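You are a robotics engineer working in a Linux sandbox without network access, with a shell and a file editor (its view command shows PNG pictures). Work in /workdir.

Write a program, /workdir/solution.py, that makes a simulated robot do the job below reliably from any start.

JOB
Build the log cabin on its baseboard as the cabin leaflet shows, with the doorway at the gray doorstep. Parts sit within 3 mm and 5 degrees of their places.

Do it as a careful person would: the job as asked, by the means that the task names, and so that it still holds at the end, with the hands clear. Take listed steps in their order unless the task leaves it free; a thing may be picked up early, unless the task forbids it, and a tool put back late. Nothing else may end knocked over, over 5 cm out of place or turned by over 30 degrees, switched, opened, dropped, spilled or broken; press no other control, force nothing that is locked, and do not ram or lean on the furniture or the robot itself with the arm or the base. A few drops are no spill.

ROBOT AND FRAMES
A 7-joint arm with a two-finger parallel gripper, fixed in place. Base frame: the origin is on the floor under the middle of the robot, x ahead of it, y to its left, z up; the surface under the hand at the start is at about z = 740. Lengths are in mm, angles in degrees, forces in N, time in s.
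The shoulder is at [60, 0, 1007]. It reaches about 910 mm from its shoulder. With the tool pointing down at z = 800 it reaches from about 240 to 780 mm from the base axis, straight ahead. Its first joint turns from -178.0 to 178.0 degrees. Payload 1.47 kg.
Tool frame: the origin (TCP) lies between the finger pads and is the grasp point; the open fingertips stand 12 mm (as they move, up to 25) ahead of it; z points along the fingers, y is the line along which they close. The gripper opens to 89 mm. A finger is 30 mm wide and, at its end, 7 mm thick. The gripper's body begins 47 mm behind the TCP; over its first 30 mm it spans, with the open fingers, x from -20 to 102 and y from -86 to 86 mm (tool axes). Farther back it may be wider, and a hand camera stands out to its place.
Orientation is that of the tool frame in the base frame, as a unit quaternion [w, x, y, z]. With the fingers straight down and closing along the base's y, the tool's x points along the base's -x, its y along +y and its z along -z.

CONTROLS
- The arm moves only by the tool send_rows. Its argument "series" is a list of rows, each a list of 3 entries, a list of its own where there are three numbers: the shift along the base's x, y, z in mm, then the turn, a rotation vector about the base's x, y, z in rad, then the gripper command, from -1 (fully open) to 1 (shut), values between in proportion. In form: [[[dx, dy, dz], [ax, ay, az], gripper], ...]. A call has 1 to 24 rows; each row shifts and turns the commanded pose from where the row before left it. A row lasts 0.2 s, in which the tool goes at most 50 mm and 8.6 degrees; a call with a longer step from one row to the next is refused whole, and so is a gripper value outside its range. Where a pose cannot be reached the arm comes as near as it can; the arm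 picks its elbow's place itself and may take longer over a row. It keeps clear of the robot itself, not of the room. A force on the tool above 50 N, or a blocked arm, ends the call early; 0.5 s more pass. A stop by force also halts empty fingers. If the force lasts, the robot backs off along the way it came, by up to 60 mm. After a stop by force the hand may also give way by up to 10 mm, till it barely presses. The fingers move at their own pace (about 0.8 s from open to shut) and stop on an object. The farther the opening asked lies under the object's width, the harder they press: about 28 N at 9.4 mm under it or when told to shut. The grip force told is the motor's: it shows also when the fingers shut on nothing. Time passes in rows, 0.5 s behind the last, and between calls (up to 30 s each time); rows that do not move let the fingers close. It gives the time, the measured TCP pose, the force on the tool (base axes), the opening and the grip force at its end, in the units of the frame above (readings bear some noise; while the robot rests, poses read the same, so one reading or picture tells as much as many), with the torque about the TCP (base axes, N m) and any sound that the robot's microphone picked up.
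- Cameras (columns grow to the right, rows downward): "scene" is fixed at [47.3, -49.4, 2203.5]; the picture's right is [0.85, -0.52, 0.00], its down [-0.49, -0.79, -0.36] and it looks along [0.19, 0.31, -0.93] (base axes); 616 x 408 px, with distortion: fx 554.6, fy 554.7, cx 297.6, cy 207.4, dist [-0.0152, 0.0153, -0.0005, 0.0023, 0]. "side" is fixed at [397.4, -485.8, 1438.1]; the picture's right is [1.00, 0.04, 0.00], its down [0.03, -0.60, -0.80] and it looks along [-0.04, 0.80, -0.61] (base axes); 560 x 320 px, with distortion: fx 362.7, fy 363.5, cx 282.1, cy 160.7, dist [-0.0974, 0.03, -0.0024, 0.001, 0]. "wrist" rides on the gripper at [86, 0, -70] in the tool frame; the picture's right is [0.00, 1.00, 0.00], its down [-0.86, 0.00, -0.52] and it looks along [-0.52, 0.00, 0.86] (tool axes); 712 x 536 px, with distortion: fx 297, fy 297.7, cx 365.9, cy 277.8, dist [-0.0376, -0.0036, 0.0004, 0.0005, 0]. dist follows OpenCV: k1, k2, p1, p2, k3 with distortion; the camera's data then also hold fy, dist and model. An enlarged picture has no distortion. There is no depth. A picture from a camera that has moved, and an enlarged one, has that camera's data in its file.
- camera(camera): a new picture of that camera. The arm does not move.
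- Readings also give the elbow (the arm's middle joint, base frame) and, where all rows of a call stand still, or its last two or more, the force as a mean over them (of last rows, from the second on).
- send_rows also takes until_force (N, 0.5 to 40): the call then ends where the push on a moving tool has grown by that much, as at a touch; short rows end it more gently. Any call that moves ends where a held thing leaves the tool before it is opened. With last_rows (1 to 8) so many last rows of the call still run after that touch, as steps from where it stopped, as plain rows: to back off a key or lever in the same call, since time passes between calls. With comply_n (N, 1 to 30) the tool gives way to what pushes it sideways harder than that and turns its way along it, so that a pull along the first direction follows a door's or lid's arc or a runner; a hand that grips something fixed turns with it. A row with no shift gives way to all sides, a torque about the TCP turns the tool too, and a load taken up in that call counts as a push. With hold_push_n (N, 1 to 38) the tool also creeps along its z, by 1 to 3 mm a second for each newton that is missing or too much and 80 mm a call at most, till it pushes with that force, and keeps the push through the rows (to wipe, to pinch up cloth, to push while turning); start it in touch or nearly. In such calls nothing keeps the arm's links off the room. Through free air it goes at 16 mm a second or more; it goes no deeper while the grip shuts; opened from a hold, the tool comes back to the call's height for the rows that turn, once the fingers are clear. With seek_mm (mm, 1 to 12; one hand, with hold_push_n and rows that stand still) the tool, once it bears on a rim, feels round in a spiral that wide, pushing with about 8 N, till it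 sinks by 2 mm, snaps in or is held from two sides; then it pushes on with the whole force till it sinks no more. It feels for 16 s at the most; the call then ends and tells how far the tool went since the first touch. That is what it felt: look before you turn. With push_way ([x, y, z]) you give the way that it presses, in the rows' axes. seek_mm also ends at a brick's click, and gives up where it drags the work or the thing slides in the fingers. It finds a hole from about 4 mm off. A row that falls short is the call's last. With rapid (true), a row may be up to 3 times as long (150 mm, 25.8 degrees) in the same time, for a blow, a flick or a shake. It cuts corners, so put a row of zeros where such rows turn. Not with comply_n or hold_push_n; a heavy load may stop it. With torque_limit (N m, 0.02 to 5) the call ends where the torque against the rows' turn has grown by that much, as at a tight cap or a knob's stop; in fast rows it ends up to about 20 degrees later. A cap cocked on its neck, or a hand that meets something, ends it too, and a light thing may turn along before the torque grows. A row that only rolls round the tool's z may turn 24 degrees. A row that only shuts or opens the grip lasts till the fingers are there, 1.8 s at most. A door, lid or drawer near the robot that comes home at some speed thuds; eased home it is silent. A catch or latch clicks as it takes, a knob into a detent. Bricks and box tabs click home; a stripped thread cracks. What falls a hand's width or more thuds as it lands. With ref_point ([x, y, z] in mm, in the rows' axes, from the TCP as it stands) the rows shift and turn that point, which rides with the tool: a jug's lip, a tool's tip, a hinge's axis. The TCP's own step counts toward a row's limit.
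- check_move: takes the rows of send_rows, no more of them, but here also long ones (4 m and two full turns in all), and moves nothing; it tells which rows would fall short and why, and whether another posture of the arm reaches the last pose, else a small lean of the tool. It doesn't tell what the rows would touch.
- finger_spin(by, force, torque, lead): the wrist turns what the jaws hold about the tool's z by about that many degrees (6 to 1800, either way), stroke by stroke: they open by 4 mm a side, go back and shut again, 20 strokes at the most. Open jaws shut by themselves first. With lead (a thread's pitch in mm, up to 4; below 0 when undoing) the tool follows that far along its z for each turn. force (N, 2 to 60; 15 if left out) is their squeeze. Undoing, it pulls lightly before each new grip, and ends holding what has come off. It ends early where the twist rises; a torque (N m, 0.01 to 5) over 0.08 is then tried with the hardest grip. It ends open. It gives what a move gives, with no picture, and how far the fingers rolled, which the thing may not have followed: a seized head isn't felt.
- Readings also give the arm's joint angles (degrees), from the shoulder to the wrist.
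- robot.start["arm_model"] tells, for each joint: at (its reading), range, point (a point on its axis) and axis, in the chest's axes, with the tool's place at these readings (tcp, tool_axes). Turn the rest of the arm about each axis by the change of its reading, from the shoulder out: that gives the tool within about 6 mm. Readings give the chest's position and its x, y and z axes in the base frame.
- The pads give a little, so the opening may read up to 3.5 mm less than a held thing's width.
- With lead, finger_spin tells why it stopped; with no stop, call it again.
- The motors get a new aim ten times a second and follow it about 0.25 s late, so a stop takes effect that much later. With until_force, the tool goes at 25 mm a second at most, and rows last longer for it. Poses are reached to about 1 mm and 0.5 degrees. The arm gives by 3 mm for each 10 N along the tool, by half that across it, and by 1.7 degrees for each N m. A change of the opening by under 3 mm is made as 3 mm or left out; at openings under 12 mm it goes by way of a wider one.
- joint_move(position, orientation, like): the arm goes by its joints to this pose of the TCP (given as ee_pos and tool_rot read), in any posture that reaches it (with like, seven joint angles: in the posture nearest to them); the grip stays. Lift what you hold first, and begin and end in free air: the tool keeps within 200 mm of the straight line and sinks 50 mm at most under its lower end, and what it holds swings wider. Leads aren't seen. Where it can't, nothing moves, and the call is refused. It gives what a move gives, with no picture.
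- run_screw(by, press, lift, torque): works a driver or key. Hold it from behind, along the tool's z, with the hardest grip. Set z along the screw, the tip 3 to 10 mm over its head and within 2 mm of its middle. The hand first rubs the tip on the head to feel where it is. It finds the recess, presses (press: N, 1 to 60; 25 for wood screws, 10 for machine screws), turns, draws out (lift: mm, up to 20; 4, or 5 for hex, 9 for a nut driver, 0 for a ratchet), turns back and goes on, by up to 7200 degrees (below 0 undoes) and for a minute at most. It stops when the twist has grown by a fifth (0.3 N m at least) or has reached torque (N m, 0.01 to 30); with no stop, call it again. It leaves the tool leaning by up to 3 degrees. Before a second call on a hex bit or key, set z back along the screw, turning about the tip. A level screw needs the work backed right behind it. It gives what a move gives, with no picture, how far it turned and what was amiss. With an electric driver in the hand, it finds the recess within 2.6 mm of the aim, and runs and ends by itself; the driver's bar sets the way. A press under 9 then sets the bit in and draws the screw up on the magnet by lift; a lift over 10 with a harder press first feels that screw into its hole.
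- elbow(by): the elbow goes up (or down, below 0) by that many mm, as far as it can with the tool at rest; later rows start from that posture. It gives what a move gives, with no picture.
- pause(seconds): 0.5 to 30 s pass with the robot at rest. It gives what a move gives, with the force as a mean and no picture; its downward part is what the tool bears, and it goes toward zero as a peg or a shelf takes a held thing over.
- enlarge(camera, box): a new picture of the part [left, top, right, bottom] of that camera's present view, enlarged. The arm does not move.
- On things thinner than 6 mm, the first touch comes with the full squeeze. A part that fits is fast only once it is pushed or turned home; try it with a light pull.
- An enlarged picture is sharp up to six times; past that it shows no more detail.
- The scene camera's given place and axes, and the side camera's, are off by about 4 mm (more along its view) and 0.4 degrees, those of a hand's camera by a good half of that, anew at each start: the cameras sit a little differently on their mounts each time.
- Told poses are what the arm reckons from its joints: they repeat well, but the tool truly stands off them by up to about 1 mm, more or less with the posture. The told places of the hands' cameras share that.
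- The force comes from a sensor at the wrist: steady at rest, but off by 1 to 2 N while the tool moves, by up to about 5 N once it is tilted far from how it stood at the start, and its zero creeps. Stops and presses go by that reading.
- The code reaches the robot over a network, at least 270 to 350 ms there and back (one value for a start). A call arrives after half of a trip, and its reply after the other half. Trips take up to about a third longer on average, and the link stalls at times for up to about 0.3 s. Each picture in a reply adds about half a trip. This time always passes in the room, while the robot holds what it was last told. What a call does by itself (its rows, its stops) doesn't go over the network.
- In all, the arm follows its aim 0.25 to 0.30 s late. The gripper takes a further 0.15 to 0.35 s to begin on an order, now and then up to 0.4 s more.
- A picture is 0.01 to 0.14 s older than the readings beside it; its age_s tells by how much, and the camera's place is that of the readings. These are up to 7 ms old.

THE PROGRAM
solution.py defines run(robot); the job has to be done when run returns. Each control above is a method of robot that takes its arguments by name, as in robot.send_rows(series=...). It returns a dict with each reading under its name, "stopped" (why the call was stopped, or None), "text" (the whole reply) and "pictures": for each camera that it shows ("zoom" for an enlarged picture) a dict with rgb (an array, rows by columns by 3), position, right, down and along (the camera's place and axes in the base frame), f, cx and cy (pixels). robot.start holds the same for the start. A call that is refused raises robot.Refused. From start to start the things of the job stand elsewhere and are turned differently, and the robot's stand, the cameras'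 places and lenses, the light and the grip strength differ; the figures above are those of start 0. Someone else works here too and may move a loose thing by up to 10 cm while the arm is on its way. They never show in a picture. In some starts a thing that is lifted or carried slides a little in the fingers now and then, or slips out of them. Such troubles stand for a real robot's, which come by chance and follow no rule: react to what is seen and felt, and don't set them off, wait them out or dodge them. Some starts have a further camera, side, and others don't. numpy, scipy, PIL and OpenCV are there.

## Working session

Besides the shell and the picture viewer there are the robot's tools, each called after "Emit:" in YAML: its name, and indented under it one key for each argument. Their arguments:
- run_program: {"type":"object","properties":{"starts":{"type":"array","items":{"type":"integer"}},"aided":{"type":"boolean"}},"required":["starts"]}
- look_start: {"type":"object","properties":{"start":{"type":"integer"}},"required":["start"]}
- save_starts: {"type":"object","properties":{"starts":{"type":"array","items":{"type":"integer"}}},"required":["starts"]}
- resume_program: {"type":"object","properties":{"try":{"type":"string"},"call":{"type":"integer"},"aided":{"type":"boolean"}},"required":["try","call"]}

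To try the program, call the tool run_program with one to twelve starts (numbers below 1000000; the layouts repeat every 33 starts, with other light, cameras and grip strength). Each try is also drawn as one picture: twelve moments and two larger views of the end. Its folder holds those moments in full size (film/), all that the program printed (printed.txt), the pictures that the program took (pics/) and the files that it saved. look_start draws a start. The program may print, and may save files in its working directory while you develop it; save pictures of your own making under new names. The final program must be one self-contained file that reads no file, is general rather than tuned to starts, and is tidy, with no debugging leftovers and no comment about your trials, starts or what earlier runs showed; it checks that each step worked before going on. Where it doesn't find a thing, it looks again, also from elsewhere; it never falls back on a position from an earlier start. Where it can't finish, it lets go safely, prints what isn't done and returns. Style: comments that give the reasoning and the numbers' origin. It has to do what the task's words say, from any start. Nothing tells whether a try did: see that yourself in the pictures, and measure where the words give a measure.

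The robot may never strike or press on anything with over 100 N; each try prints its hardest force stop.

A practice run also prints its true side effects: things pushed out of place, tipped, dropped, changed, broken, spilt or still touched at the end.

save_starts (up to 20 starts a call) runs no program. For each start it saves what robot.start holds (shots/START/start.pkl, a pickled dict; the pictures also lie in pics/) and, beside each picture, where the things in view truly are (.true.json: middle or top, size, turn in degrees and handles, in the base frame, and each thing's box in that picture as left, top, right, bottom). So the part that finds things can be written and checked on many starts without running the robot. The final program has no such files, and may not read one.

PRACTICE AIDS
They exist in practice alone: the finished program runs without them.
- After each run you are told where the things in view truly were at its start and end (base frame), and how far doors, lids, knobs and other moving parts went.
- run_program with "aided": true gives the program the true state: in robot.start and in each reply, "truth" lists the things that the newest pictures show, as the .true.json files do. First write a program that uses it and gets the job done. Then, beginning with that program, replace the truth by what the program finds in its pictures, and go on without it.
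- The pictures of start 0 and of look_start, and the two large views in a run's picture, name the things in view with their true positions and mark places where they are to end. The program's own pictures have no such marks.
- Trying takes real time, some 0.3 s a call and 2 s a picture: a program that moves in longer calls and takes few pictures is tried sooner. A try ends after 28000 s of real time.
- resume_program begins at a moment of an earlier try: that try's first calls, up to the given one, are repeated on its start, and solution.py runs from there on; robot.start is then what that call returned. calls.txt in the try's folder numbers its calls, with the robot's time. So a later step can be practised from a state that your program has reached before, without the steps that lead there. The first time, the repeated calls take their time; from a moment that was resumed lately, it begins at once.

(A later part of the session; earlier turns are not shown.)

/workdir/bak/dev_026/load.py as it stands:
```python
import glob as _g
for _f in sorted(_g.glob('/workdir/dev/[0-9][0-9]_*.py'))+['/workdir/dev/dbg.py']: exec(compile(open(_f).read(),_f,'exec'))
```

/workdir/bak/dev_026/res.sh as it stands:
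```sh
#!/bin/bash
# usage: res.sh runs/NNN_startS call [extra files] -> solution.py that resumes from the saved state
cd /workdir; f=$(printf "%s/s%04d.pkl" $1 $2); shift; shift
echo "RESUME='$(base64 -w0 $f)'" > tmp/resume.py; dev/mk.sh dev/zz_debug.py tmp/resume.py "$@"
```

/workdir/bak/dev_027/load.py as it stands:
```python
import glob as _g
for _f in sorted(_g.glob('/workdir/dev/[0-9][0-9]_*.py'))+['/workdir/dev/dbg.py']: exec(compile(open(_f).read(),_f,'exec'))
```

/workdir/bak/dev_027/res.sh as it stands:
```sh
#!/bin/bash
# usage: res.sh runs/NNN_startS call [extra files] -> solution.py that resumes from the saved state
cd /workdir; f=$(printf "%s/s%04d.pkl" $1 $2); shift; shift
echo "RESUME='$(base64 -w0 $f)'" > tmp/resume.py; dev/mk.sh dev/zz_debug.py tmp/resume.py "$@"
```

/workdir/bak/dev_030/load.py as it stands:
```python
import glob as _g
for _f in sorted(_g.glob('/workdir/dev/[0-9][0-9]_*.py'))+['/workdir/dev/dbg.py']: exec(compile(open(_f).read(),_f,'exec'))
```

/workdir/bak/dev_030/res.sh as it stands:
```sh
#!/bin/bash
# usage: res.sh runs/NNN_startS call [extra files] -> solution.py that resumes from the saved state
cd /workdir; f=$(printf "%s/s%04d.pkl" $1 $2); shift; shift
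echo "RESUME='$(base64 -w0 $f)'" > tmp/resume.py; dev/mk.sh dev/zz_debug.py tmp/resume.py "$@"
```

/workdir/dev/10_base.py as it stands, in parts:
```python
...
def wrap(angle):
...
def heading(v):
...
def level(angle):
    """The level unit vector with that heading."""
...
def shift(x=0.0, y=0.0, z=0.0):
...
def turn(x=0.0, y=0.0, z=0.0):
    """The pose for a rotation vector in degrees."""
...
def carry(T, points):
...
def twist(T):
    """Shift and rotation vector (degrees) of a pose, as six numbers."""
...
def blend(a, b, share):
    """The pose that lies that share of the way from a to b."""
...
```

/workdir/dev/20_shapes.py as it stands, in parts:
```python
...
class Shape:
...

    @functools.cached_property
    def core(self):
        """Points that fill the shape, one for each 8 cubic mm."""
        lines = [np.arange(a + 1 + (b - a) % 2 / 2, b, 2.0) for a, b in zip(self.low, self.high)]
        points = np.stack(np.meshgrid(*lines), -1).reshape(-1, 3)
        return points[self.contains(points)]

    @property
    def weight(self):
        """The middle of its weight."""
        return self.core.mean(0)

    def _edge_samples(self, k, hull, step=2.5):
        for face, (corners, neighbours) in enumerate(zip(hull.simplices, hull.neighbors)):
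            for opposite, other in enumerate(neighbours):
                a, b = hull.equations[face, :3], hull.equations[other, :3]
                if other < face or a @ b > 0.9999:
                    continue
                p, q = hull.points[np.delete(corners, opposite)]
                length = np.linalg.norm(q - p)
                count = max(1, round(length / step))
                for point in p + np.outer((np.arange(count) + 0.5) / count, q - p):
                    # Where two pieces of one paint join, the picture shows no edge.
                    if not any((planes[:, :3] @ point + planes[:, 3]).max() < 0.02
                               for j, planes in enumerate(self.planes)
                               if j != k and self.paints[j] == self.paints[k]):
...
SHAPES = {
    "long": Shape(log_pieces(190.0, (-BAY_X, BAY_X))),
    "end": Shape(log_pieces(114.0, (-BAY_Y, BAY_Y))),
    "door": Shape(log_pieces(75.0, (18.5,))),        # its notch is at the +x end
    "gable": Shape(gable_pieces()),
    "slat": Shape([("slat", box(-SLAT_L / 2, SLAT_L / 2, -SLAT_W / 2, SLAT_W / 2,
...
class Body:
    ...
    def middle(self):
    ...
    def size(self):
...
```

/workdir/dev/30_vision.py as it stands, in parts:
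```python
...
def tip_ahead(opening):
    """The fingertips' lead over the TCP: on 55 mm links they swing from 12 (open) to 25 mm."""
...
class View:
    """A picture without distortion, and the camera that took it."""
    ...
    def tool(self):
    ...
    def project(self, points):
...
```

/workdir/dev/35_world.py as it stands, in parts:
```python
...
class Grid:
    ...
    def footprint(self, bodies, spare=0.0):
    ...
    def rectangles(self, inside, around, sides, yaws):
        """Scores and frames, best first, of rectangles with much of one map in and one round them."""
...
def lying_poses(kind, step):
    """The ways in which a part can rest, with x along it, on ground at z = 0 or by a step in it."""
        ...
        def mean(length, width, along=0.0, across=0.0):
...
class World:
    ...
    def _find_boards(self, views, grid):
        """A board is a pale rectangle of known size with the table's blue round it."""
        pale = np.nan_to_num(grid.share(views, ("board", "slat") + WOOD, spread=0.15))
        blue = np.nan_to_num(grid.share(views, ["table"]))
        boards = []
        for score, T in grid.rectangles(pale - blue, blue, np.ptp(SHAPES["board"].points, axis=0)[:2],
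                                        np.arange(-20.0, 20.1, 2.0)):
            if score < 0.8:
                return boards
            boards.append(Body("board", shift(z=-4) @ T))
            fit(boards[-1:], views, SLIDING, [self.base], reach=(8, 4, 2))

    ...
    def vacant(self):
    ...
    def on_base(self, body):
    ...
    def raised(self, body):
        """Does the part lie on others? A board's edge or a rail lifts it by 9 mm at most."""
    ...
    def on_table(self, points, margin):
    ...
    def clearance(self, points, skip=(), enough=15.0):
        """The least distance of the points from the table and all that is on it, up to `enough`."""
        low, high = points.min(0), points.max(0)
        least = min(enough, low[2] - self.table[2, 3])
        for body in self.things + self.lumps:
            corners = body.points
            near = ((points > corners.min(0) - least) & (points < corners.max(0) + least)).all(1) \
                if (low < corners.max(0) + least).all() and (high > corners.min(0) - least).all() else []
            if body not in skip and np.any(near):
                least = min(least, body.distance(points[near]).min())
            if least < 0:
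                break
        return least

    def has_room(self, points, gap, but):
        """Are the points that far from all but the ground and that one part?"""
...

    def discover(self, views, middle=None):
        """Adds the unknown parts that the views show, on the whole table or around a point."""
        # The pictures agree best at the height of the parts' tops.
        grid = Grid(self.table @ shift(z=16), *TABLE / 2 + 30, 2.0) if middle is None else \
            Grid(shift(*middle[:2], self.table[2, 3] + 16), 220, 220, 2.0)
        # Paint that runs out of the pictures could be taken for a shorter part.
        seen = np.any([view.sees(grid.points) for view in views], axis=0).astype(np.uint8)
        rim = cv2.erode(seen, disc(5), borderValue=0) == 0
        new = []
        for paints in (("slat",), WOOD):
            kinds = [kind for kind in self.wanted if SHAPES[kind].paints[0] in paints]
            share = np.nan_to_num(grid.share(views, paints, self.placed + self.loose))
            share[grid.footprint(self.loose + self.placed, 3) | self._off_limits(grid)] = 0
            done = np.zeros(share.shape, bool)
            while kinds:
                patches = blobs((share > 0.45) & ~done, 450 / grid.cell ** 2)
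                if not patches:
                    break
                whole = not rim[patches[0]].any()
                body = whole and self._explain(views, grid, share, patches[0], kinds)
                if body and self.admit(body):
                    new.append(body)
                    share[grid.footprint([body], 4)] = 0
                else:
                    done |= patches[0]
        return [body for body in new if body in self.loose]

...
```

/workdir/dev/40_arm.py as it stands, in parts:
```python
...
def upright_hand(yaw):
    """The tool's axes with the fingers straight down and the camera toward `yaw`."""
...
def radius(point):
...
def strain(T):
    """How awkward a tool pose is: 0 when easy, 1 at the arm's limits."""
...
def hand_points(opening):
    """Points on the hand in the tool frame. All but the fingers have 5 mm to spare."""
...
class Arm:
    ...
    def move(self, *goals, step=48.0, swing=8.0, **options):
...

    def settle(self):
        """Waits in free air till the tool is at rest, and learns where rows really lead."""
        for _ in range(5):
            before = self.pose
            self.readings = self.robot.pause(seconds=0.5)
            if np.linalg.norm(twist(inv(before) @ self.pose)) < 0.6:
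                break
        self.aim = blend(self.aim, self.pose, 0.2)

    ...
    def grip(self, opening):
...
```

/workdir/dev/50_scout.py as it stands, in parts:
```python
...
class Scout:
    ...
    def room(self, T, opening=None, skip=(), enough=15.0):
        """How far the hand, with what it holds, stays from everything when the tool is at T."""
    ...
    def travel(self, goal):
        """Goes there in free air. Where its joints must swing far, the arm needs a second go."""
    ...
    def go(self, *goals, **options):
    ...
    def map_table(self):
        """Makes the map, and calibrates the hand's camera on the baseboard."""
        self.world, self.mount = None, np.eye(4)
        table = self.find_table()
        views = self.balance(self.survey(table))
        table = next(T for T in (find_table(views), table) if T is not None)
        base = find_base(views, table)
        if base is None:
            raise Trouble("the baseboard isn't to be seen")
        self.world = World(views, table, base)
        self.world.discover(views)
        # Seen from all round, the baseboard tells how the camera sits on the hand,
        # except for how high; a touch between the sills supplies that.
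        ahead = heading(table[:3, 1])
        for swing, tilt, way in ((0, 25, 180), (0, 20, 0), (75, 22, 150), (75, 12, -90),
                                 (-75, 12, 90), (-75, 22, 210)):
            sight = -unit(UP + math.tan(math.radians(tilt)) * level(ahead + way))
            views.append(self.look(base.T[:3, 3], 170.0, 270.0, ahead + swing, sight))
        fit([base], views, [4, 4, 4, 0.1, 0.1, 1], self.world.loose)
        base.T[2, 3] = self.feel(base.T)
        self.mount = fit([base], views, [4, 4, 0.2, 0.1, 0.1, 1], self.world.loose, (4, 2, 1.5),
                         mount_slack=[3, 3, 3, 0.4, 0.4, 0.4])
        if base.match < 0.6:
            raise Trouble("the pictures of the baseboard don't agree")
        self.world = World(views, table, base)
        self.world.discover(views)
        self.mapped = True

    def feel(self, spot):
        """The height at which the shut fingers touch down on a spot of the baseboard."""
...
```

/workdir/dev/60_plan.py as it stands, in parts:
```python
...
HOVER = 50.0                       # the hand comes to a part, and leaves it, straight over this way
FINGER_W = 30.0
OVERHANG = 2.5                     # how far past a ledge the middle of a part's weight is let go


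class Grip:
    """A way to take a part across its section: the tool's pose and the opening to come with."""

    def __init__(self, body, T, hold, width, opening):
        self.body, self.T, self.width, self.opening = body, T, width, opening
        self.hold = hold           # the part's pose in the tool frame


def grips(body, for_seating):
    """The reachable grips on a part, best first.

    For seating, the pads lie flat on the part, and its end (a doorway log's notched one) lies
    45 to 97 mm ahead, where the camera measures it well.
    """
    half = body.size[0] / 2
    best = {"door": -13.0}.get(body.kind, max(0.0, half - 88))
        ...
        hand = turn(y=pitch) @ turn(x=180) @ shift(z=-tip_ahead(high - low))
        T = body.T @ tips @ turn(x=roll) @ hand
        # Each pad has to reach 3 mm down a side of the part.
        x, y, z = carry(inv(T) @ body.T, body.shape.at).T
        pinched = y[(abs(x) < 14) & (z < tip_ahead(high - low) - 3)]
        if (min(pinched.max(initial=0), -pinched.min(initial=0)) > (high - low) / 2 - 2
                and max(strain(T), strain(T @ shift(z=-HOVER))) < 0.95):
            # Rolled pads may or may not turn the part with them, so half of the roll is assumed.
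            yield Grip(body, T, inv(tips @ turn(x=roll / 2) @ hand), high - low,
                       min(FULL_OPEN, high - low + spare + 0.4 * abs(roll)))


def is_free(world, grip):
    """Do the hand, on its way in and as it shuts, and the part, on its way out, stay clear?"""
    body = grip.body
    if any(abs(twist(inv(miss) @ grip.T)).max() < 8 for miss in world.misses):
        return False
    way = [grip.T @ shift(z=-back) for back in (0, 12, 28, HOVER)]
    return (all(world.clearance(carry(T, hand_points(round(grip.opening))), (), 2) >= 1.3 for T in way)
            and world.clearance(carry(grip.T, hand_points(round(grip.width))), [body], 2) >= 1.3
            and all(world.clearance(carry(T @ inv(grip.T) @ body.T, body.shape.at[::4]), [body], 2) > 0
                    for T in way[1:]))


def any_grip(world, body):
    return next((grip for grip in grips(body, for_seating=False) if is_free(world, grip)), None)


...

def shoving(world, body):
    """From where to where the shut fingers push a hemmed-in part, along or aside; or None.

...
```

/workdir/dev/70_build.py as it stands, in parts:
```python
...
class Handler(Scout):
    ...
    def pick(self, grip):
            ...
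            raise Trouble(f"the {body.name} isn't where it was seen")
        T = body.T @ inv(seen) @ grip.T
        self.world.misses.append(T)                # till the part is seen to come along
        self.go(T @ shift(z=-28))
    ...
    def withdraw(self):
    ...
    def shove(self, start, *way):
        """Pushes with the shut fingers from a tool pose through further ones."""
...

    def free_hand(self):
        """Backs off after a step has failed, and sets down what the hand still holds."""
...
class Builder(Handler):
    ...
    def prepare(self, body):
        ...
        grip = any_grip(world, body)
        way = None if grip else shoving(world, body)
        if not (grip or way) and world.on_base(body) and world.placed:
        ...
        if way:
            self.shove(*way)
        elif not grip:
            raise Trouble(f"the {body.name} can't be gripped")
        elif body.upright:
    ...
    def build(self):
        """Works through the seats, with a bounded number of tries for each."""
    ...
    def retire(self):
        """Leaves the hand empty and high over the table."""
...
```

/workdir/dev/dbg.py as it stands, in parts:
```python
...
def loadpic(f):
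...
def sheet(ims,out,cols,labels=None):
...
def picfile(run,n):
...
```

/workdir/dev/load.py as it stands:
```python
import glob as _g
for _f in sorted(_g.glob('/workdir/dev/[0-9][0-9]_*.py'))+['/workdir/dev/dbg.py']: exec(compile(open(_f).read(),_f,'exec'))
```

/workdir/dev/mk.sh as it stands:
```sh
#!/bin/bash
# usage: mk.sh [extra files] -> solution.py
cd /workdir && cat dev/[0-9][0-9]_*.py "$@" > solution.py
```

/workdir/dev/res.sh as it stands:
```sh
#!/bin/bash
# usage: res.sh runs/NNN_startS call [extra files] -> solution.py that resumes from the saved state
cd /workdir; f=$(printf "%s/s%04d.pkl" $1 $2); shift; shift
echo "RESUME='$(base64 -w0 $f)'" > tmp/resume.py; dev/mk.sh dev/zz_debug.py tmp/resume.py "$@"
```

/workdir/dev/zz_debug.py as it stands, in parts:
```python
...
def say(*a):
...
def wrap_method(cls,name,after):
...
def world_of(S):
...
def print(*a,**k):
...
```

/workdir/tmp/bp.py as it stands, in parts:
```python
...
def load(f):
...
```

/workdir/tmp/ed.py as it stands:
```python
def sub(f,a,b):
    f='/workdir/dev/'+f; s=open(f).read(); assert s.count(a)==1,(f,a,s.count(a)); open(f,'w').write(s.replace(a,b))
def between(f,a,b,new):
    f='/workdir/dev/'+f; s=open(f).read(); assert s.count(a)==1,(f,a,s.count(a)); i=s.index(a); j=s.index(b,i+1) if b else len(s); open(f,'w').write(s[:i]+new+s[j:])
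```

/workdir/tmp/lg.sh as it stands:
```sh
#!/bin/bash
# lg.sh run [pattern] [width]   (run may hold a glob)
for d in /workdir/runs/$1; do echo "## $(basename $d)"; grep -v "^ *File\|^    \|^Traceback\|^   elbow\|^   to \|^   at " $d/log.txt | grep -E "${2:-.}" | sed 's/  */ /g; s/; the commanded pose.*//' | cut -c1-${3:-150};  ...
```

```bash
cd /workdir && python3 - <<'E'
exec(open('/workdir/tmp/ed.py').read())
between('60_plan.py','def shoving(world, body):',None,'''def pushes(body):
    """Headings, and tool poses from which the shut fingers could push a part that way."""
    for lean, aside, rise, yaw, way in itertools.product(
            (0, -20, 20), (0, -4, 4), (3.0, 10.5), (90, -90, 0, 180), (90, 270, 0, 180)):
        ahead = heading(body.T[:3, 0]) + way
        points = carry(turn(z=-ahead) @ body.T, body.shape.at)
        tail = points[points[:, 0] < points[:, 0].min() + (8 if way % 180 else 3)]
        behind = PUSH_GAP + (7 if yaw % 180 else FINGER_W / 2)
        if rise < np.ptp(tail[:, 2]) - 2.8:
            yield ahead, (turn(z=ahead) @ shift(tail[:, 0].min() - behind, tail[:, 1].mean() + aside,
                                                tail[:, 2].min() + rise)
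                          @ turn(x=lean) @ shift(z=tip_ahead(0)) @ upright_hand(yaw))


def drags(body):
    """Headings, and tool poses from which the shut fingers could come down on a part to drag it."""
    top = shift(*body.middle[:2], body.points[:, 2].max() + 4) @ turn(z=heading(body.T[:3, 0]))
    for lean, station, yaw, way in itertools.product(
            (0, -12, 12, -24, 24), (0, -0.25, 0.25, -0.45, 0.45), (0, 180), (90, 270, 0, 180)):
        yield heading(body.T[:3, 0]) + way, (top @ shift(x=station * body.size[0]) @ turn(x=lean)
                                             @ shift(z=tip_ahead(0)) @ upright_hand(yaw))


def freeing(world, body):
    """How the shut fingers move a hemmed-in part: whether they drag, and from where to where.

    They go as far as it takes for a grip, or else, off the baseboard, to where the part has most room.
    """
    here = body.T

    @functools.lru_cache(None)
    def outcome(ahead, distance):
        """None if the part can't go so far; else 1000 if it can be gripped there, or its room."""
        points = carry(turn(z=-ahead) @ here, body.shape.at)
        nose = points[(points[:, 0] > points[:, 0].max() - 10) & (points[:, 2] > points[:, 2].min() + 3)]
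        # The part may brush along what it lies against.
        if not world.on_table(body.middle + distance * level(ahead), 40) or any(
                world.clearance(carry(turn(z=ahead) @ shift(x=gone), nose), [body], 2) < -2.5
                for gone in range(0, distance + 1, 5)):
            return None
        body.T = shift(*distance * level(ahead)) @ here
        worth = 1000 if any_grip(world, body) else world.room_round(body)
        body.T = here
        return worth

    best = world.room_round(body) + 2 if not world.on_base(body) else 999, None
    ways = [(False, PUSH_GAP + 3, *way) for way in pushes(body)]
    ways += [(True, 0, *way) for way in drags(body) if not world.raised(body)]
    for drag, slack, ahead, start in ways:
        if strain(start) > 0.9 or any(
                world.clearance(carry(start @ shift(z=-back), hand_points(0)), (), 2) < 1
                for back in (0, 20, HOVER)):
            continue
        for distance in (10, 20, 30, 45, 60, 80, 100, 120, 140):
            end = shift(*(distance + slack) * level(ahead)) @ start
            if (strain(end) > 0.9 or world.clearance(carry(end, hand_points(0)), [body], 2) < 0
                    or outcome(ahead, distance) is None):
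                break
            if outcome(ahead, distance) > best[0]:
                best = outcome(ahead, distance), (drag, start, end)
            if best[0] == 1000:
                return best[1]
    return best[1]


''')
sub('60_plan.py','''OVERHANG = 2.5 ''','''PUSH_GAP = 6.0                     # so far behind a part the fingers come down to push it
OVERHANG = 2.5 ''')
sub('35_world.py','''    def discover(self, views, middle=None):''','''    def room_round(self, body):
        """How far the part's points are, on average, from the things that could hinder a grip."""
        points = carry(body.T, body.shape.at[::8])
        others = [other for other in self.cabin + self.loose + self.lumps if other is not body]
        return np.min([other.distance(points) for other in others], axis=0).clip(0, 60).mean()

    def discover(self, views, middle=None):''')
sub('35_world.py','''        boards = []
        for score, T in grid.rectangles(pale - blue, blue, np.ptp(SHAPES["board"].points, axis=0)[:2],
                                        np.arange(-20.0, 20.1, 2.0)):
            if score < 0.8:
''','''        pale[grid.footprint([self.base])] = -1
        boards = []
        for score, T in grid.rectangles(pale - blue, blue, np.ptp(SHAPES["board"].points, axis=0)[:2],
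                                        np.arange(-20.0, 20.1, 2.0)):
            if score < 0.8:
''')
sub('70_build.py','''    def free_hand(self):''','''    def drag(self, start, end):
        """Presses lightly on a part with the shut fingers, whose pads take it along."""
        self.arm.grip(0.0)
        self.travel(start @ shift(z=-HOVER))
        self.go(start @ shift(z=-15))
        if self.arm.move(shift(z=-9) @ start, step=1.5, until_force=3):
            self.arm.move(shift(*(end - start)[:3, 3]) @ self.arm.aim, step=2.5, hold_push_n=5)
        self.withdraw()

    def free_hand(self):''')
sub('70_build.py','''        way = None if grip else shoving(world, body)''','''        way = None if grip else freeing(world, body)''')
sub('70_build.py','''        if way:
            self.shove(*way)
''','''        if way:
            (self.drag if way[0] else self.shove)(*way[1:])
''')
E
cat >> dev/zz_debug.py <<'E'
wrap_method(Handler,'drag',lambda s,r,a,b:say(s.robot.n,' drag',a[:3,3],b[:3,3],s.arm.readings['text'][:0]))
E
cat > tmp/t35.py <<'E'
# Monte Carlo: can the planner free parts that lie on the table round the cabin?
exec(open('/workdir/dev/load.py').read())
import sys
rng=np.random.default_rng(int(sys.argv[1])); N=int(sys.argv[2])
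runs=sorted(glob.glob('runs/027_start*'))+sorted(glob.glob('runs/031_start*'))
res=collections.Counter()
while sum(res.values())<N:
    run=runs[rng.integers(len(runs))]; fs=sorted(glob.glob(run+'/s*.pkl')); f=fs[rng.integers(len(fs))]
    w=world_of(f); w.boards=w.boards[:2]
    if not w.vacant or w.missing or any(w.on_base(b) for b in w.loose): continue
    kind=w.vacant[0].kind; b=[b for b in w.loose if b.kind==kind][0]; w.loose.remove(b); b.match=.7
    for k in range(200):
        p=carry(w.base.T,[rng.uniform(-170,170),rng.choice([-1,1,1])*rng.uniform(50,160),0])
        pose=lying_poses(kind,False); pose=pose[0] if kind=='slat' else pose[rng.choice([0,1,3])] if kind=='gable' else pose[rng.integers(2)]
        b.T=shift(*p[:2],w.table[2,3])@turn(z=heading(w.base.T[:3,0])+(rng.normal(0,15) if rng.random()<.6 else rng.uniform(0,360)))@pose
        P=carry(b.T,b.shape.at)
        if w.on_table(P,0) and min(x.distance(P).min()+(4 if x.kind=='lump' else 0) for x in w.things+w.lumps)>0: break
    else: continue
    w.loose.append(b); steps=[]; t=time.time(); T0=b.T
    for k in range(5):
        if any_grip(w,b): break
        way=freeing(w,b)
        if not way: steps.append('STUCK'); break
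        d=(way[2]-way[1])[:3,3]; n=np.linalg.norm(d); d=d*(1 if way[0] else (n-6)/n); b.T=shift(*d)@b.T; steps.append(('drag' if way[0] else 'push')+'%.0f'%n)
    else: steps.append('LOOP')
    res[steps[-1][:4] if steps else 'free']+=1
    if steps: print(f[5:],kind,'up' if b.upright else 'side',len(w.placed),carry(inv(w.base.T),T0[:3,3])[:2].round(0),'yaw %.0f'%wrap(heading(T0[:3,0])-heading(w.base.T[:3,0])),steps,'%.0f s'%(time.time()-t),flush=True)
    if steps and steps[-1] in('STUCK','LOOP'): pickle.dump((f,kind,T0),open('tmp/stuck_%s_%d.pkl'%(sys.argv[1],sum(res.values())),'wb'))
print(res)
E
export OMP_NUM_THREADS=1 OPENBLAS_NUM_THREADS=1; rm -f tmp/stuck_*; (timeout 560 python3 tmp/t35.py 1 60 > tmp/o1.txt 2>&1 &); timeout 560 python3 tmp/t35.py 2 60 > tmp/o2.txt 2>&1; cat tmp/o1.txt tmp/o2.txt
```

```text
027_start25/s0877.pkl gable side 15 [-6. 93.] yaw 4 ['drag80'] 2 s
027_start25/s1140.pkl gable side 15 [ 43. 103.] yaw 3 ['push129'] 3 s
027_start22/s0101.pkl end up 1 [-73. 131.] yaw 5 ['drag10'] 69 s
027_start22/s1127.pkl slat up 17 [-46. 108.] yaw -7 ['STUCK'] 3 s
027_start0/s0592.pkl slat up 17 [-111.  138.] yaw 13 ['drag10'] 2 s
027_start22/s1166.pkl slat up 18 [-69. 104.] yaw -3 ['drag100', 'drag20'] 13 s
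027_start13/s0710.pkl slat up 18 [ -37. -117.] yaw 5 ['drag10'] 1 s
027_start11/s0095.pkl end side 0 [ -58. -113.] yaw -2 ['push109'] 10 s
027_start0/s0562.pkl slat up 16 [-2. 99.] yaw 1 ['push54'] 3 s
027_start2/s0062.pkl end up 0 [-148.  156.] yaw 6 ['drag120'] 45 s
027_start22/s1127.pkl slat up 17 [-58.  99.] yaw -0 ['drag100', 'drag10'] 9 s
Counter({'free': 52, 'drag': 5, 'push': 2, 'STUC': 1})
```

```bash
cd /workdir && python3 - <<'E'
exec(open('/workdir/tmp/ed.py').read())
sub('20_shapes.py','''    @property
    def name(self):''','''    @property
    def T(self):
        return self._T

    @T.setter
    def T(self, T):
        self._T, self.points = T, carry(T, self.shape.points)
        self.low, self.high = self.points.min(0), self.points.max(0)

    @property
    def name(self):''')
sub('20_shapes.py','''    @property
    def points(self):
        return carry(self.T, self.shape.points)

''','')
sub('50_scout.py','''        base.T[2, 3] = self.feel(base.T)
''','''        base.T = shift(z=self.feel(base.T) - base.T[2, 3]) @ base.T
''')
between('35_world.py','''        for body in self.things + self.lumps:
            corners = body.points''','''        return least

    def has_room''','''        bodies = [body for body in self.things + self.lumps if body not in skip]
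        lows, highs = np.array([(body.low, body.high) for body in bodies]).transpose(1, 0, 2)
        for k in np.flatnonzero(((low < highs + least) & (high > lows - least)).all(1)):
            if least < 0:
                break
            near = ((points > lows[k] - least) & (points < highs[k] + least)).all(1)
            least = bodies[k].distance(points[near]).min(initial=least)
''')
between('60_plan.py','class Grip:','def grips(','''class Grip:
    """A way to take a part across its section, and the opening to come with."""

    def __init__(self, body, tool, hold, width, opening):
        self.body, self.width, self.opening = body, width, opening
        self.tool = tool           # the tool's pose in the part's frame
        self.hold = hold           # the part's pose in the tool frame, once the pads have shut

    @property
    def T(self):
        return self.body.T @ self.tool


''')
sub('60_plan.py','"""The reachable grips on a part, best first.','"""The grips on a part, best first.')
sub('60_plan.py','''        T = body.T @ tips @ turn(x=roll) @ hand
''','''        tool = tips @ turn(x=roll) @ hand
''')
sub('60_plan.py','''carry(inv(T) @ body.T, body.shape.at).T''','''carry(inv(tool), body.shape.at).T''')
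sub('60_plan.py','''        if (min(pinched.max(initial=0), -pinched.min(initial=0)) > (high - low) / 2 - 2
                and max(strain(T), strain(T @ shift(z=-HOVER))) < 0.95):
''','''        if min(pinched.max(initial=0), -pinched.min(initial=0)) > (high - low) / 2 - 2:
''')
sub('60_plan.py','yield Grip(body, T, inv','yield Grip(body, tool, inv')
between('60_plan.py','def is_free(','def any_grip','''def is_free(world, grip):
    """Do the hand, on its way in and as it shuts, and the part, on its way out, stay clear?"""
    body, hand = grip.body, hand_points(round(grip.opening))
    way = [grip.T @ shift(z=-back) for back in (0, 12, 28, HOVER)]
    return (all(world.clearance(carry(T, hand), (), 2) >= 1.3 for T in way)
            and world.clearance(carry(grip.T, hand_points(round(grip.width))), [body], 2) >= 1.3
            and all(world.clearance(carry(T @ inv(grip.tool), body.shape.at[::4]), [body], 2) > 0
                    for T in way[1:])
            and max(strain(way[0]), strain(way[-1])) < 0.95
            and all(abs(twist(inv(miss) @ grip.T)).max() > 8 for miss in world.misses))


''')
sub('60_plan.py','''    here = body.T

    @functools''','''    here = body.T
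    # A sample of the grips is enough, and one that is found so has some room to spare.
    sample = list(grips(body, for_seating=False))[::5]

    @functools''')
sub('60_plan.py','''1000 if any_grip(world, body) else''','''1000 if any(is_free(world, grip) for grip in sample) else''')
sub('70_build.py','''        T = body.T @ inv(seen) @ grip.T
''','''        T = grip.T
''')
E
grep -n "\.T\[.*\] *=\|\.T\[.*\] *[-+]=" dev/[0-9]*.py; export OMP_NUM_THREADS=1 OPENBLAS_NUM_THREADS=1; rm -f tmp/stuck_*; (timeout 560 python3 tmp/t35.py 1 100 > tmp/o1.txt 2>&1 &); timeout 560 python3 tmp/t35.py 2 100 > tmp/o2.txt 2>&1; sleep 20; cat tmp/o1.txt tmp/o2.txt
```

```text
027_start25/s0877.pkl gable side 15 [-6. 93.] yaw 4 ['drag80'] 1 s
027_start25/s1140.pkl gable side 15 [ 43. 103.] yaw 3 ['push129'] 1 s
027_start22/s0101.pkl end up 1 [-73. 131.] yaw 5 ['drag10'] 12 s
027_start0/s0624.pkl slat up 18 [-61. 119.] yaw -7 ['drag60', 'drag20'] 5 s
027_start22/s1009.pkl slat up 16 [ 22. 129.] yaw 3 ['drag10', 'STUCK'] 5 s
027_start0/s0502.pkl gable side 14 [-113.  109.] yaw -5 ['push54'] 1 s
027_start22/s0688.pkl end side 10 [-37. 127.] yaw 9 ['push54'] 3 s
027_start9/s0605.pkl gable up 14 [-36. 110.] yaw 4 ['push89'] 3 s
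027_start13/s0550.pkl long side 13 [25. 93.] yaw 4 ['push29'] 3 s
027_start22/s1009.pkl slat up 16 [ 94. 131.] yaw 20 ['STUCK'] 1 s
Counter({'free': 90, 'push': 5, 'drag': 3, 'STUC': 2})
027_start22/s1127.pkl slat up 17 [-46. 108.] yaw -7 ['STUCK'] 2 s
027_start0/s0592.pkl slat up 17 [-111.  138.] yaw 13 ['drag10'] 2 s
027_start22/s1166.pkl slat up 18 [-69. 104.] yaw -3 ['drag100', 'STUCK'] 4 s
027_start13/s0710.pkl slat up 18 [ -37. -117.] yaw 5 ['drag10'] 1 s
027_start11/s0095.pkl end side 0 [ -58. -113.] yaw -2 ['push109'] 3 s
027_start0/s0562.pkl slat up 16 [-2. 99.] yaw 1 ['push54'] 2 s
027_start2/s0062.pkl end up 0 [-148.  156.] yaw 6 ['drag140'] 10 s
027_start22/s1127.pkl slat up 17 [-58.  99.] yaw -0 ['drag100', 'STUCK'] 3 s
027_start13/s0710.pkl slat up 18 [ -4. 120.] yaw 15 ['drag10'] 1 s
027_start25/s0133.pkl long side 2 [-119.  126.] yaw 3 ['push129'] 5 s
027_start9/s0646.pkl gable side 15 [30. 88.] yaw -2 ['drag45'] 1 s
027_start22/s1009.pkl slat up 16 [-10. 124.] yaw 9 ['drag10', 'drag140', 'STUCK'] 6 s
027_start11/s0602.pkl end side 11 [-67. 132.] yaw -4 ['drag20'] 4 s
Counter({'free': 87, 'drag': 6, 'STUC': 4, 'push': 3})
```

```bash
cd /workdir && cat > tmp/t36.py <<'E'
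exec(open('/workdir/dev/load.py').read())
for g in sorted(glob.glob('tmp/stuck_*.pkl')):
  f,kind,T0=pickle.load(open(g,'rb')); out=[]
  for back in (0,5,10):
    w=world_of(f); w.boards=w.boards[:2]; b=[b for b in w.loose if b.kind==kind][0]; b.T=T0; b.match=.7
    for l in w.lumps: l.T=l.T@shift(y=back)
    steps=[]
    for k in range(5):
        if any_grip(w,b): steps.append('ok'); break
        way=freeing(w,b)
        if not way: steps.append('STUCK'); break
        d=(way[2]-way[1])[:3,3]; n=np.linalg.norm(d); d=d*(1 if way[0] else (n-6)/n); b.T=shift(*d)@b.T; steps.append(('drag' if way[0] else 'push')+'%.0f'%n)
    out.append(steps)
  print(f[5:],carry(inv(w.base.T),T0[:3,3])[:2].round(0),out,flush=True)
w=world_of('runs/027_start22/s1009.pkl'); S=pickle.load(open('runs/027_start22/s1009.pkl','rb'))
calls=[int(l.split()[0]) for l in open('runs/027_start22/calls.txt') if l.strip().endswith('enlarge')]
ims=[]
for c in calls[6:9]:
    v=View(loadpic(picfile('027_start22',c)),0.0,S['mount'],S['cast']); im=v.rgb.clip(0,255).astype('u1').copy()
    for l in w.lumps:
        P=l.points[::2]; P=np.vstack([np.linspace(a,b,30) for a,b in zip(P,np.roll(P,1,0))]); px,d=v.project(P)
        for u in px[d>20]: cv2.circle(im,tuple(int(x) for x in u),1,(255,0,0),-1)
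    ims.append(cv2.resize(im,None,fx=.7,fy=.7))
sheet(ims,'tmp/a.png',3)
E
python3 tmp/t36.py
```

```text
027_start22/s1009.pkl [ 22. 129.] [['drag10', 'STUCK'], ['STUCK'], ['drag20', 'ok']]
027_start22/s1009.pkl [ 94. 131.] [['STUCK'], ['STUCK'], ['STUCK']]
027_start22/s1166.pkl [-69. 104.] [['drag100', 'STUCK'], ['STUCK'], ['STUCK']]
027_start22/s1127.pkl [-46. 108.] [['STUCK'], ['STUCK'], ['STUCK']]
027_start22/s1127.pkl [-58.  99.] [['drag100', 'STUCK'], ['drag100', 'drag20', 'ok'], ['ok']]
027_start22/s1009.pkl [-10. 124.] [['drag10', 'drag140', 'STUCK'], ['STUCK'], ['drag10', 'ok']]
```

View /workdir/tmp/a.png

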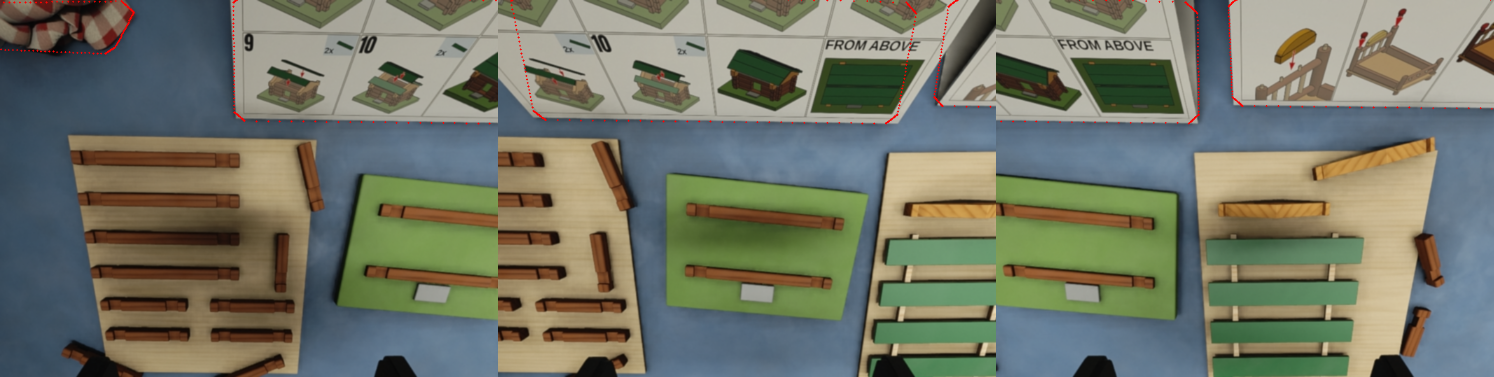

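```bash
cd /workdir && cat > tmp/t37.py <<'E'
exec(open('/workdir/dev/load.py').read())
for g in sorted(glob.glob('tmp/stuck_*.pkl'))[1:4]:
    f,kind,T0=pickle.load(open(g,'rb'))
    w=world_of(f); w.boards=w.boards[:2]; b=[b for b in w.loose if b.kind==kind][0]; b.T=T0; b.match=.7
    print(carry(inv(w.base.T),T0[:3,3])[:2].round(0),'radius',radius(b.middle),'room',w.room_round(b))
    def rep(T,op):
        P=carry(T,hand_points(op))
        return {k:round(float(min(x.distance(P).min() for x in L)),1) for k,L in (('lump',w.lumps),('cabin',w.cabin),('board',w.boards))}|{'st':round(float(10*(0.95-max(strain(T),strain(T@shift(z=-50))))),1)}
    rows=[(rep(g.T,round(g.opening)),twist(g.tool@turn(x=180)).round(0)) for g in grips(b,False)]
    rows.sort(key=lambda r:-min(r[0].values()))
    for r in rows[:3]: print('  grip',*r)
    rows=[(rep(s,0),twist(inv(b.T)@s@turn(x=180)).round(0)) for a,s in list(drags(b))[::4]]
    rows.sort(key=lambda r:-min(r[0].values()))
    for r in rows[:3]: print('  drag',*r)
E
python3 tmp/t37.py
```

```text
[ 94. 131.] radius 515.3995388420252 room 18.793624658177777
  grip {'lump': -2.8, 'cabin': -4.0, 'board': 51.7, 'st': 7.9} [-36.  -0.  26. -23.  -0. 178.]
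  grip {'lump': -2.3, 'cabin': -4.0, 'board': 52.7, 'st': 7.9} [-36.  -0.  27. -23.  -0. 178.]
  grip {'lump': -1.6, 'cabin': -4.1, 'board': 52.7, 'st': 9.5} [-39.   0.  27.  -0. -15.  -0.]
  drag {'lump': 9.9, 'cabin': 43.9, 'board': 13.2, 'st': 9.5} [ 90. -10.  29.  24.  -0.  -0.]
  drag {'lump': 9.1, 'cabin': 43.8, 'board': 15.4, 'st': 9.5} [90. -5. 31. 12. -0.  0.]
  drag {'lump': 8.0, 'cabin': 10.3, 'board': 67.9, 'st': 9.5} [-90.   5.  31. -12.  -0.   0.]
[-69. 104.] radius 481.4989720077179 room 15.47355883372893
  grip {'lump': 2.0, 'cabin': -5.6, 'board': 35.3, 'st': 9.5} [42.  0. 28. -0. 30.  0.]
  grip {'lump': 1.5, 'cabin': -5.7, 'board': 35.3, 'st': 9.5} [42.  0. 27. -0. 30.  0.]
  grip {'lump': -5.8, 'cabin': -5.5, 'board': 83.3, 'st': 9.5} [ 7.  0. 24. -0.  0.  0.]
  drag {'lump': 12.0, 'cabin': 8.7, 'board': 67.8, 'st': 9.5} [ 90.   5.  31. -12.  -0.   0.]
  drag {'lump': 12.0, 'cabin': 8.7, 'board': 86.4, 'st': 9.5} [ 90.   5.  31.  -0.  19. 179.]
  drag {'lump': 7.1, 'cabin': 10.7, 'board': 67.8, 'st': 9.5} [ 50.   5.  31. -12.  -0.   0.]
[-46. 108.] radius 482.40737299776265 room 15.259198270675379
  grip {'lump': -5.4, 'cabin': -5.7, 'board': 68.0, 'st': 9.5} [17.  0. 24. -0.  0.  0.]
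  grip {'lump': -4.6, 'cabin': -5.7, 'board': 68.0, 'st': 9.5} [22.  0. 24. -0.  0.  0.]
  grip {'lump': -5.3, 'cabin': -5.7, 'board': 68.0, 'st': 9.5} [ 18.  -0.  24.  -0.  -0. 180.]
  drag {'lump': 7.1, 'cabin': 10.0, 'board': 67.8, 'st': 9.5} [ 50.   5.  31. -12.   0.  -0.]
  drag {'lump': 7.1, 'cabin': 10.0, 'board': 78.6, 'st': 9.5} [ 50.   5.  31.   0.  19. 179.]
  drag {'lump': 14.0, 'cabin': 3.2, 'board': 61.0, 'st': 9.5} [ 90.   5.  31. -12.   0.  -0.]
```

```bash
cd /workdir && python3 - <<'E'
exec(open('/workdir/tmp/ed.py').read())
sub('60_plan.py','''    for lean, station, yaw, way in itertools.product(
            (0, -12, 12, -24, 24), (0, -0.25, 0.25, -0.45, 0.45), (0, 180), (90, 270, 0, 180)):
''','''    ways = [90, 270] + [way + slant for slant in (0, -6, 6, -15, 15, -35, 35) for way in (0, 180)]
    for lean, station, yaw, way in itertools.product(
            (0, -12, 12, -24, 24), (0, -0.25, 0.25, -0.45, 0.45), (0, 180), ways):
''')
sub('60_plan.py','''        nose = points[(points[:, 0] > points[:, 0].max() - 10) & (points[:, 2] > points[:, 2].min() + 3)]
        # The part may brush along what it lies against.
        if not world.on_table(body.middle + distance * level(ahead), 40) or any(
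                world.clearance(carry(turn(z=ahead) @ shift(x=gone), nose), [body], 2) < -2.5
                for gone in range(0, distance + 1, 5)):
            return None
''','''        points = points[points[:, 2] > points[:, 2].min() + 3]
        if world.raised(body):                                 # only its nose can run into something
            points = points[points[:, 0] > points[:, 0].max() - 10]
        gaps = [world.clearance(carry(turn(z=ahead) @ shift(x=gone), points), [body], 2)
                for gone in range(0, distance + 1, 5)]
        # The part may brush along what it lies against.
        if min(gaps) < min(0.0, gaps[0]) - 1.5 or not world.on_table(
                body.middle + distance * level(ahead), 40):
            return None
''')
sub('60_plan.py','''        """None if the part can't go so far; else 1000 if it can be gripped there, or its room."""
''','''        """None if the part can't go so far; else 1000 if it can be gripped there, or its room."""
        body.T = here
''')
sub('60_plan.py','''        body.T = here
        points = carry(turn(z=-ahead) @ here''','''        points = carry(turn(z=-ahead) @ here''')
sub('60_plan.py','''    sample = list(grips(body, for_seating=False))[::5]''','''    sample = list(grips(body, for_seating=False))
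    sample = sample[::1 + len(sample) // 400]''')
E
sed -i 's/for back in (0,5,10)/for back in (0,5)/; /^w=world_of(.runs/,$d' tmp/t36.py; time python3 tmp/t36.py; ls runs/032_start17/s14*.pkl
```

```text
027_start22/s1009.pkl [ 22. 129.] [['drag20', 'ok'], ['drag20', 'ok']]
027_start22/s1009.pkl [ 94. 131.] [['drag140', 'drag140', 'ok'], ['STUCK']]
027_start22/s1166.pkl [-69. 104.] [['drag100', 'drag10', 'ok'], ['drag100', 'drag10', 'ok']]
027_start22/s1127.pkl [-46. 108.] [['drag80', 'STUCK'], ['drag80', 'drag10', 'ok']]
027_start22/s1127.pkl [-58.  99.] [['drag100', 'ok'], ['drag10', 'ok']]
027_start22/s1009.pkl [-10. 124.] [['drag140', 'drag60', 'ok'], ['drag100', 'push109', 'STUCK']]
runs/032_start17/s1432.pkl
runs/032_start17/s1445.pkl
runs/032_start17/s1478.pkl
runs/032_start17/s1485.pkl
real	1m36.998s
user	1m36.678s
sys	0m0.078s
```

```bash
cd /workdir && cat > tmp/x9.py <<'E'
def TEST(b):
    b.world.boards=b.world.boards[:2]; b.build(); b.retire(); say('undone',[s.name for s in b.undone])
E
dev/res.sh runs/032_start17 1478 tmp/x9.py; head -3 runs/032_start17/calls.txt
```

```text
1 0.2 s camera
2 5.4 s send_rows
3 6.7 s pause
```

Emit:
resume_program:
  try: "032_start17"
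  call: 1478

```text
start 17: the program ran to its end; ended at 2786 s after 143 calls; force stops 0; side effects: none; picture: runs/033_start17/film.png
truly, at the start (base frame, mm): cabin baseboard middle [424.0, 373.0, 755.0], turned -54.0 degrees; end wall log middle [3.0, 512.0, 747.0], turned -44.0 degrees; end wall log middle [134.0, 431.0, 759.0], turned -81.0 degrees; doorway log middle [283.0, 516.0, 759.0], turned 45.0 degrees; doorway log middle [354.0, 587.0, 759.0], turned 45.0 degrees; long wall log middle [166.0, 612.0, 759.0], turned -45.0 degrees; end wall log middle [4.0, 618.0, 757.0], turned 150.0 degrees; end wall log middle [182.0, 468.0, 759.0], turned -45.0 degrees; doorway log middle [625.0, -46.0, 759.0], turned 170.0 degrees; doorway log middle [777.0, 101.0, 759.0], turned 43.0 degrees; long wall log middle [198.0, 643.0, 759.0], turned -45.0 degrees; end wall log middle [111.0, 603.0, 759.0], turned -45.0 degrees; end wall log middle [214.0, 500.0, 759.0], turned -45.0 degrees; long wall log middle [230.0, 675.0, 759.0], turned -45.0 degrees; long wall log middle [262.0, 707.0, 759.0], turned -45.0 degrees; cabin gable middle [670.0, 236.0, 775.0], turned -50.0 degrees
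truly, at the end (base frame, mm): cabin baseboard middle [424.0, 373.0, 755.0], turned -54.0 degrees; end wall log middle [475.0, 316.0, 809.0], turned -144.0 degrees; end wall log middle [386.0, 439.0, 771.0], turned -144.0 degrees; doorway log middle [365.0, 402.0, 800.0], turned -55.0 degrees; doorway log middle [433.0, 309.0, 780.0], turned 126.0 degrees; long wall log middle [461.0, 400.0, 780.0], turned 126.0 degrees; end wall log middle [385.0, 439.0, 809.0], turned 36.0 degrees; end wall log middle [475.0, 316.0, 771.0], turned -144.0 degrees; doorway log middle [365.0, 402.0, 780.0], turned -54.0 degrees; doorway log middle [434.0, 309.0, 800.0], turned 125.0 degrees; long wall log middle [461.0, 400.0, 800.0], turned -54.0 degrees; end wall log middle [476.0, 316.0, 790.0], turned -144.0 degrees; end wall log middle [385.0, 439.0, 790.0], turned -145.0 degrees; long wall log middle [461.0, 399.0, 819.0], turned 126.0 degrees; long wall log middle [400.0, 355.0, 819.0], turned 126.0 degrees; cabin gable middle [386.0, 439.0, 845.0], turned 36.0 degrees
With 1 parts to go: the arm fell short.
With 1 parts to go: the roof slat isn't where it was seen.
```

```bash
cd /workdir; tmp/lg.sh "033*" "." 170 | head -40
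```

```text
## 033_start17
1478 fetch upper front roof slat
1485 examine slat [503. 492.4 743.5] yaw 133.4 pitch -0.0 roll -0.0 m 0.72
 short: from [531.3 456.9 770. 133.2 0.1 -0.2] [27.9, 53.0, 24.3, 75.0, -23.2, 56.6, -77.1] 
TROUBLE With 1 parts to go: the arm fell short.
1497 fetch upper front roof slat
TROUBLE With 1 parts to go: the roof slat isn't where it was seen.
1505 stock: missing {} surplus {}
1540 stock done: missing {} surplus {} []
1540 fetch upper front roof slat
1546 examine slat [530.5 456.9 743.5] yaw 133.5 pitch -0.0 roll -0.0 m 0.78
1555 pick slat [530. 457.3 743.5] yaw 133.3 pitch -0.0 roll -0.0 m 0.68 hold [-92. 0. 24.] lean 0 open 38.6 -> 32.8
1562 put slat [522.3 193.4 760.2] yaw 44.8 pitch 0.0 roll -0.0 m 0.68
1562 fetch upper front roof slat
1568 examine slat [522.5 193.1 758.7] yaw 44.6 pitch -1.3 roll -13.1 m 0.70
1577 pick slat [522.1 193. 758.7] yaw 44.3 pitch -1.3 roll -13.1 m 0.75 hold [-12. 0. 23.] lean 13 open 44.6 -> 32.8
1580 line_up dhold [0.85, 0.08, -0.53, -0.01, 0.97, -0.03] m 0.74 dbase [-0.41, -0.25, 0.03] m 0.74
 h 0.4 False
1593 == upper front roof slat off 0.53 [-1.4 0.5 0.5 -0.5 -0.1 -0.1] m 0.73 t 2744
1593 fetch nothing
1600 == lower back roof slat off 0.28 [-0.3 0.4 -0.7 0.2 -0.2 0. ] m 0.78 t 2754
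1607 == lower front roof slat off 0.33 [-1. 0.1 -0.1 0.2 -0. -0.1] m 0.80 t 2766
1613 == upper back roof slat off 0.33 [-0.6 0.7 0.3 -0.3 -0.2 0. ] m 0.63 t 2774
1620 == upper front roof slat off 0.57 [-1.5 0.5 0.6 -0.5 -0.1 0. ] m 0.73 t 2783
undone []
END
```

```bash
cd /workdir && grep -A2 "short:" runs/033_start17/log.txt | cut -c1-200; sed -n '1486,1498p' runs/033_start17/calls.txt
```

```text
   short: from [531.3 456.9 770.  133.2   0.1  -0.2] [27.9, 53.0, 24.3, 75.0, -23.2, 56.6, -77.1] 
   to [531.3 456.9 778.  133.2   0.1  -0.2] strain 0.00 
   at [531.9 456.5 774.  133.3   0.1  -0.2] [27.5, 52.4, 24.4, 75.5, -23.0, 56.7, -77.3] [0.4, -0.1, 0.3]
1486 2553.6 s send_rows
1487 2557.1 s send_rows
1488 2558.3 s send_rows
1489 2562.7 s send_rows
1490 2567.5 s send_rows
1491 2568.9 s send_rows
1492 2570.2 s pause
1493 2571.6 s pause
1494 2572.9 s pause
1495 2574.2 s pause
1496 2575.5 s pause
1497 2578.4 s send_rows
1498 2582.7 s send_rows
```

```bash
cd /workdir && python3 - <<'E'
exec(open('/workdir/tmp/ed.py').read())
sub('40_arm.py','''    def settle(self):''','''    def settle(self, share=0.2):''')
sub('40_arm.py','''        self.aim = blend(self.aim, self.pose, 0.2)''','''        self.aim = blend(self.aim, self.pose, share)''')
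sub('70_build.py','''step=2.5, hold_push_n=5)
        self.withdraw()
''','''step=2.5, hold_push_n=5)
        self.arm.move(self.arm.aim @ shift(z=-15), step=8.0)
        self.arm.settle(1.0)                       # holding the push has shifted the commanded pose
        self.withdraw()
''')
E
dev/mk.sh dev/zz_debug.py; python3 -c "import solution"; rm -f log.txt; cp -r dev bak/dev_034
```

```text
(no output)
```

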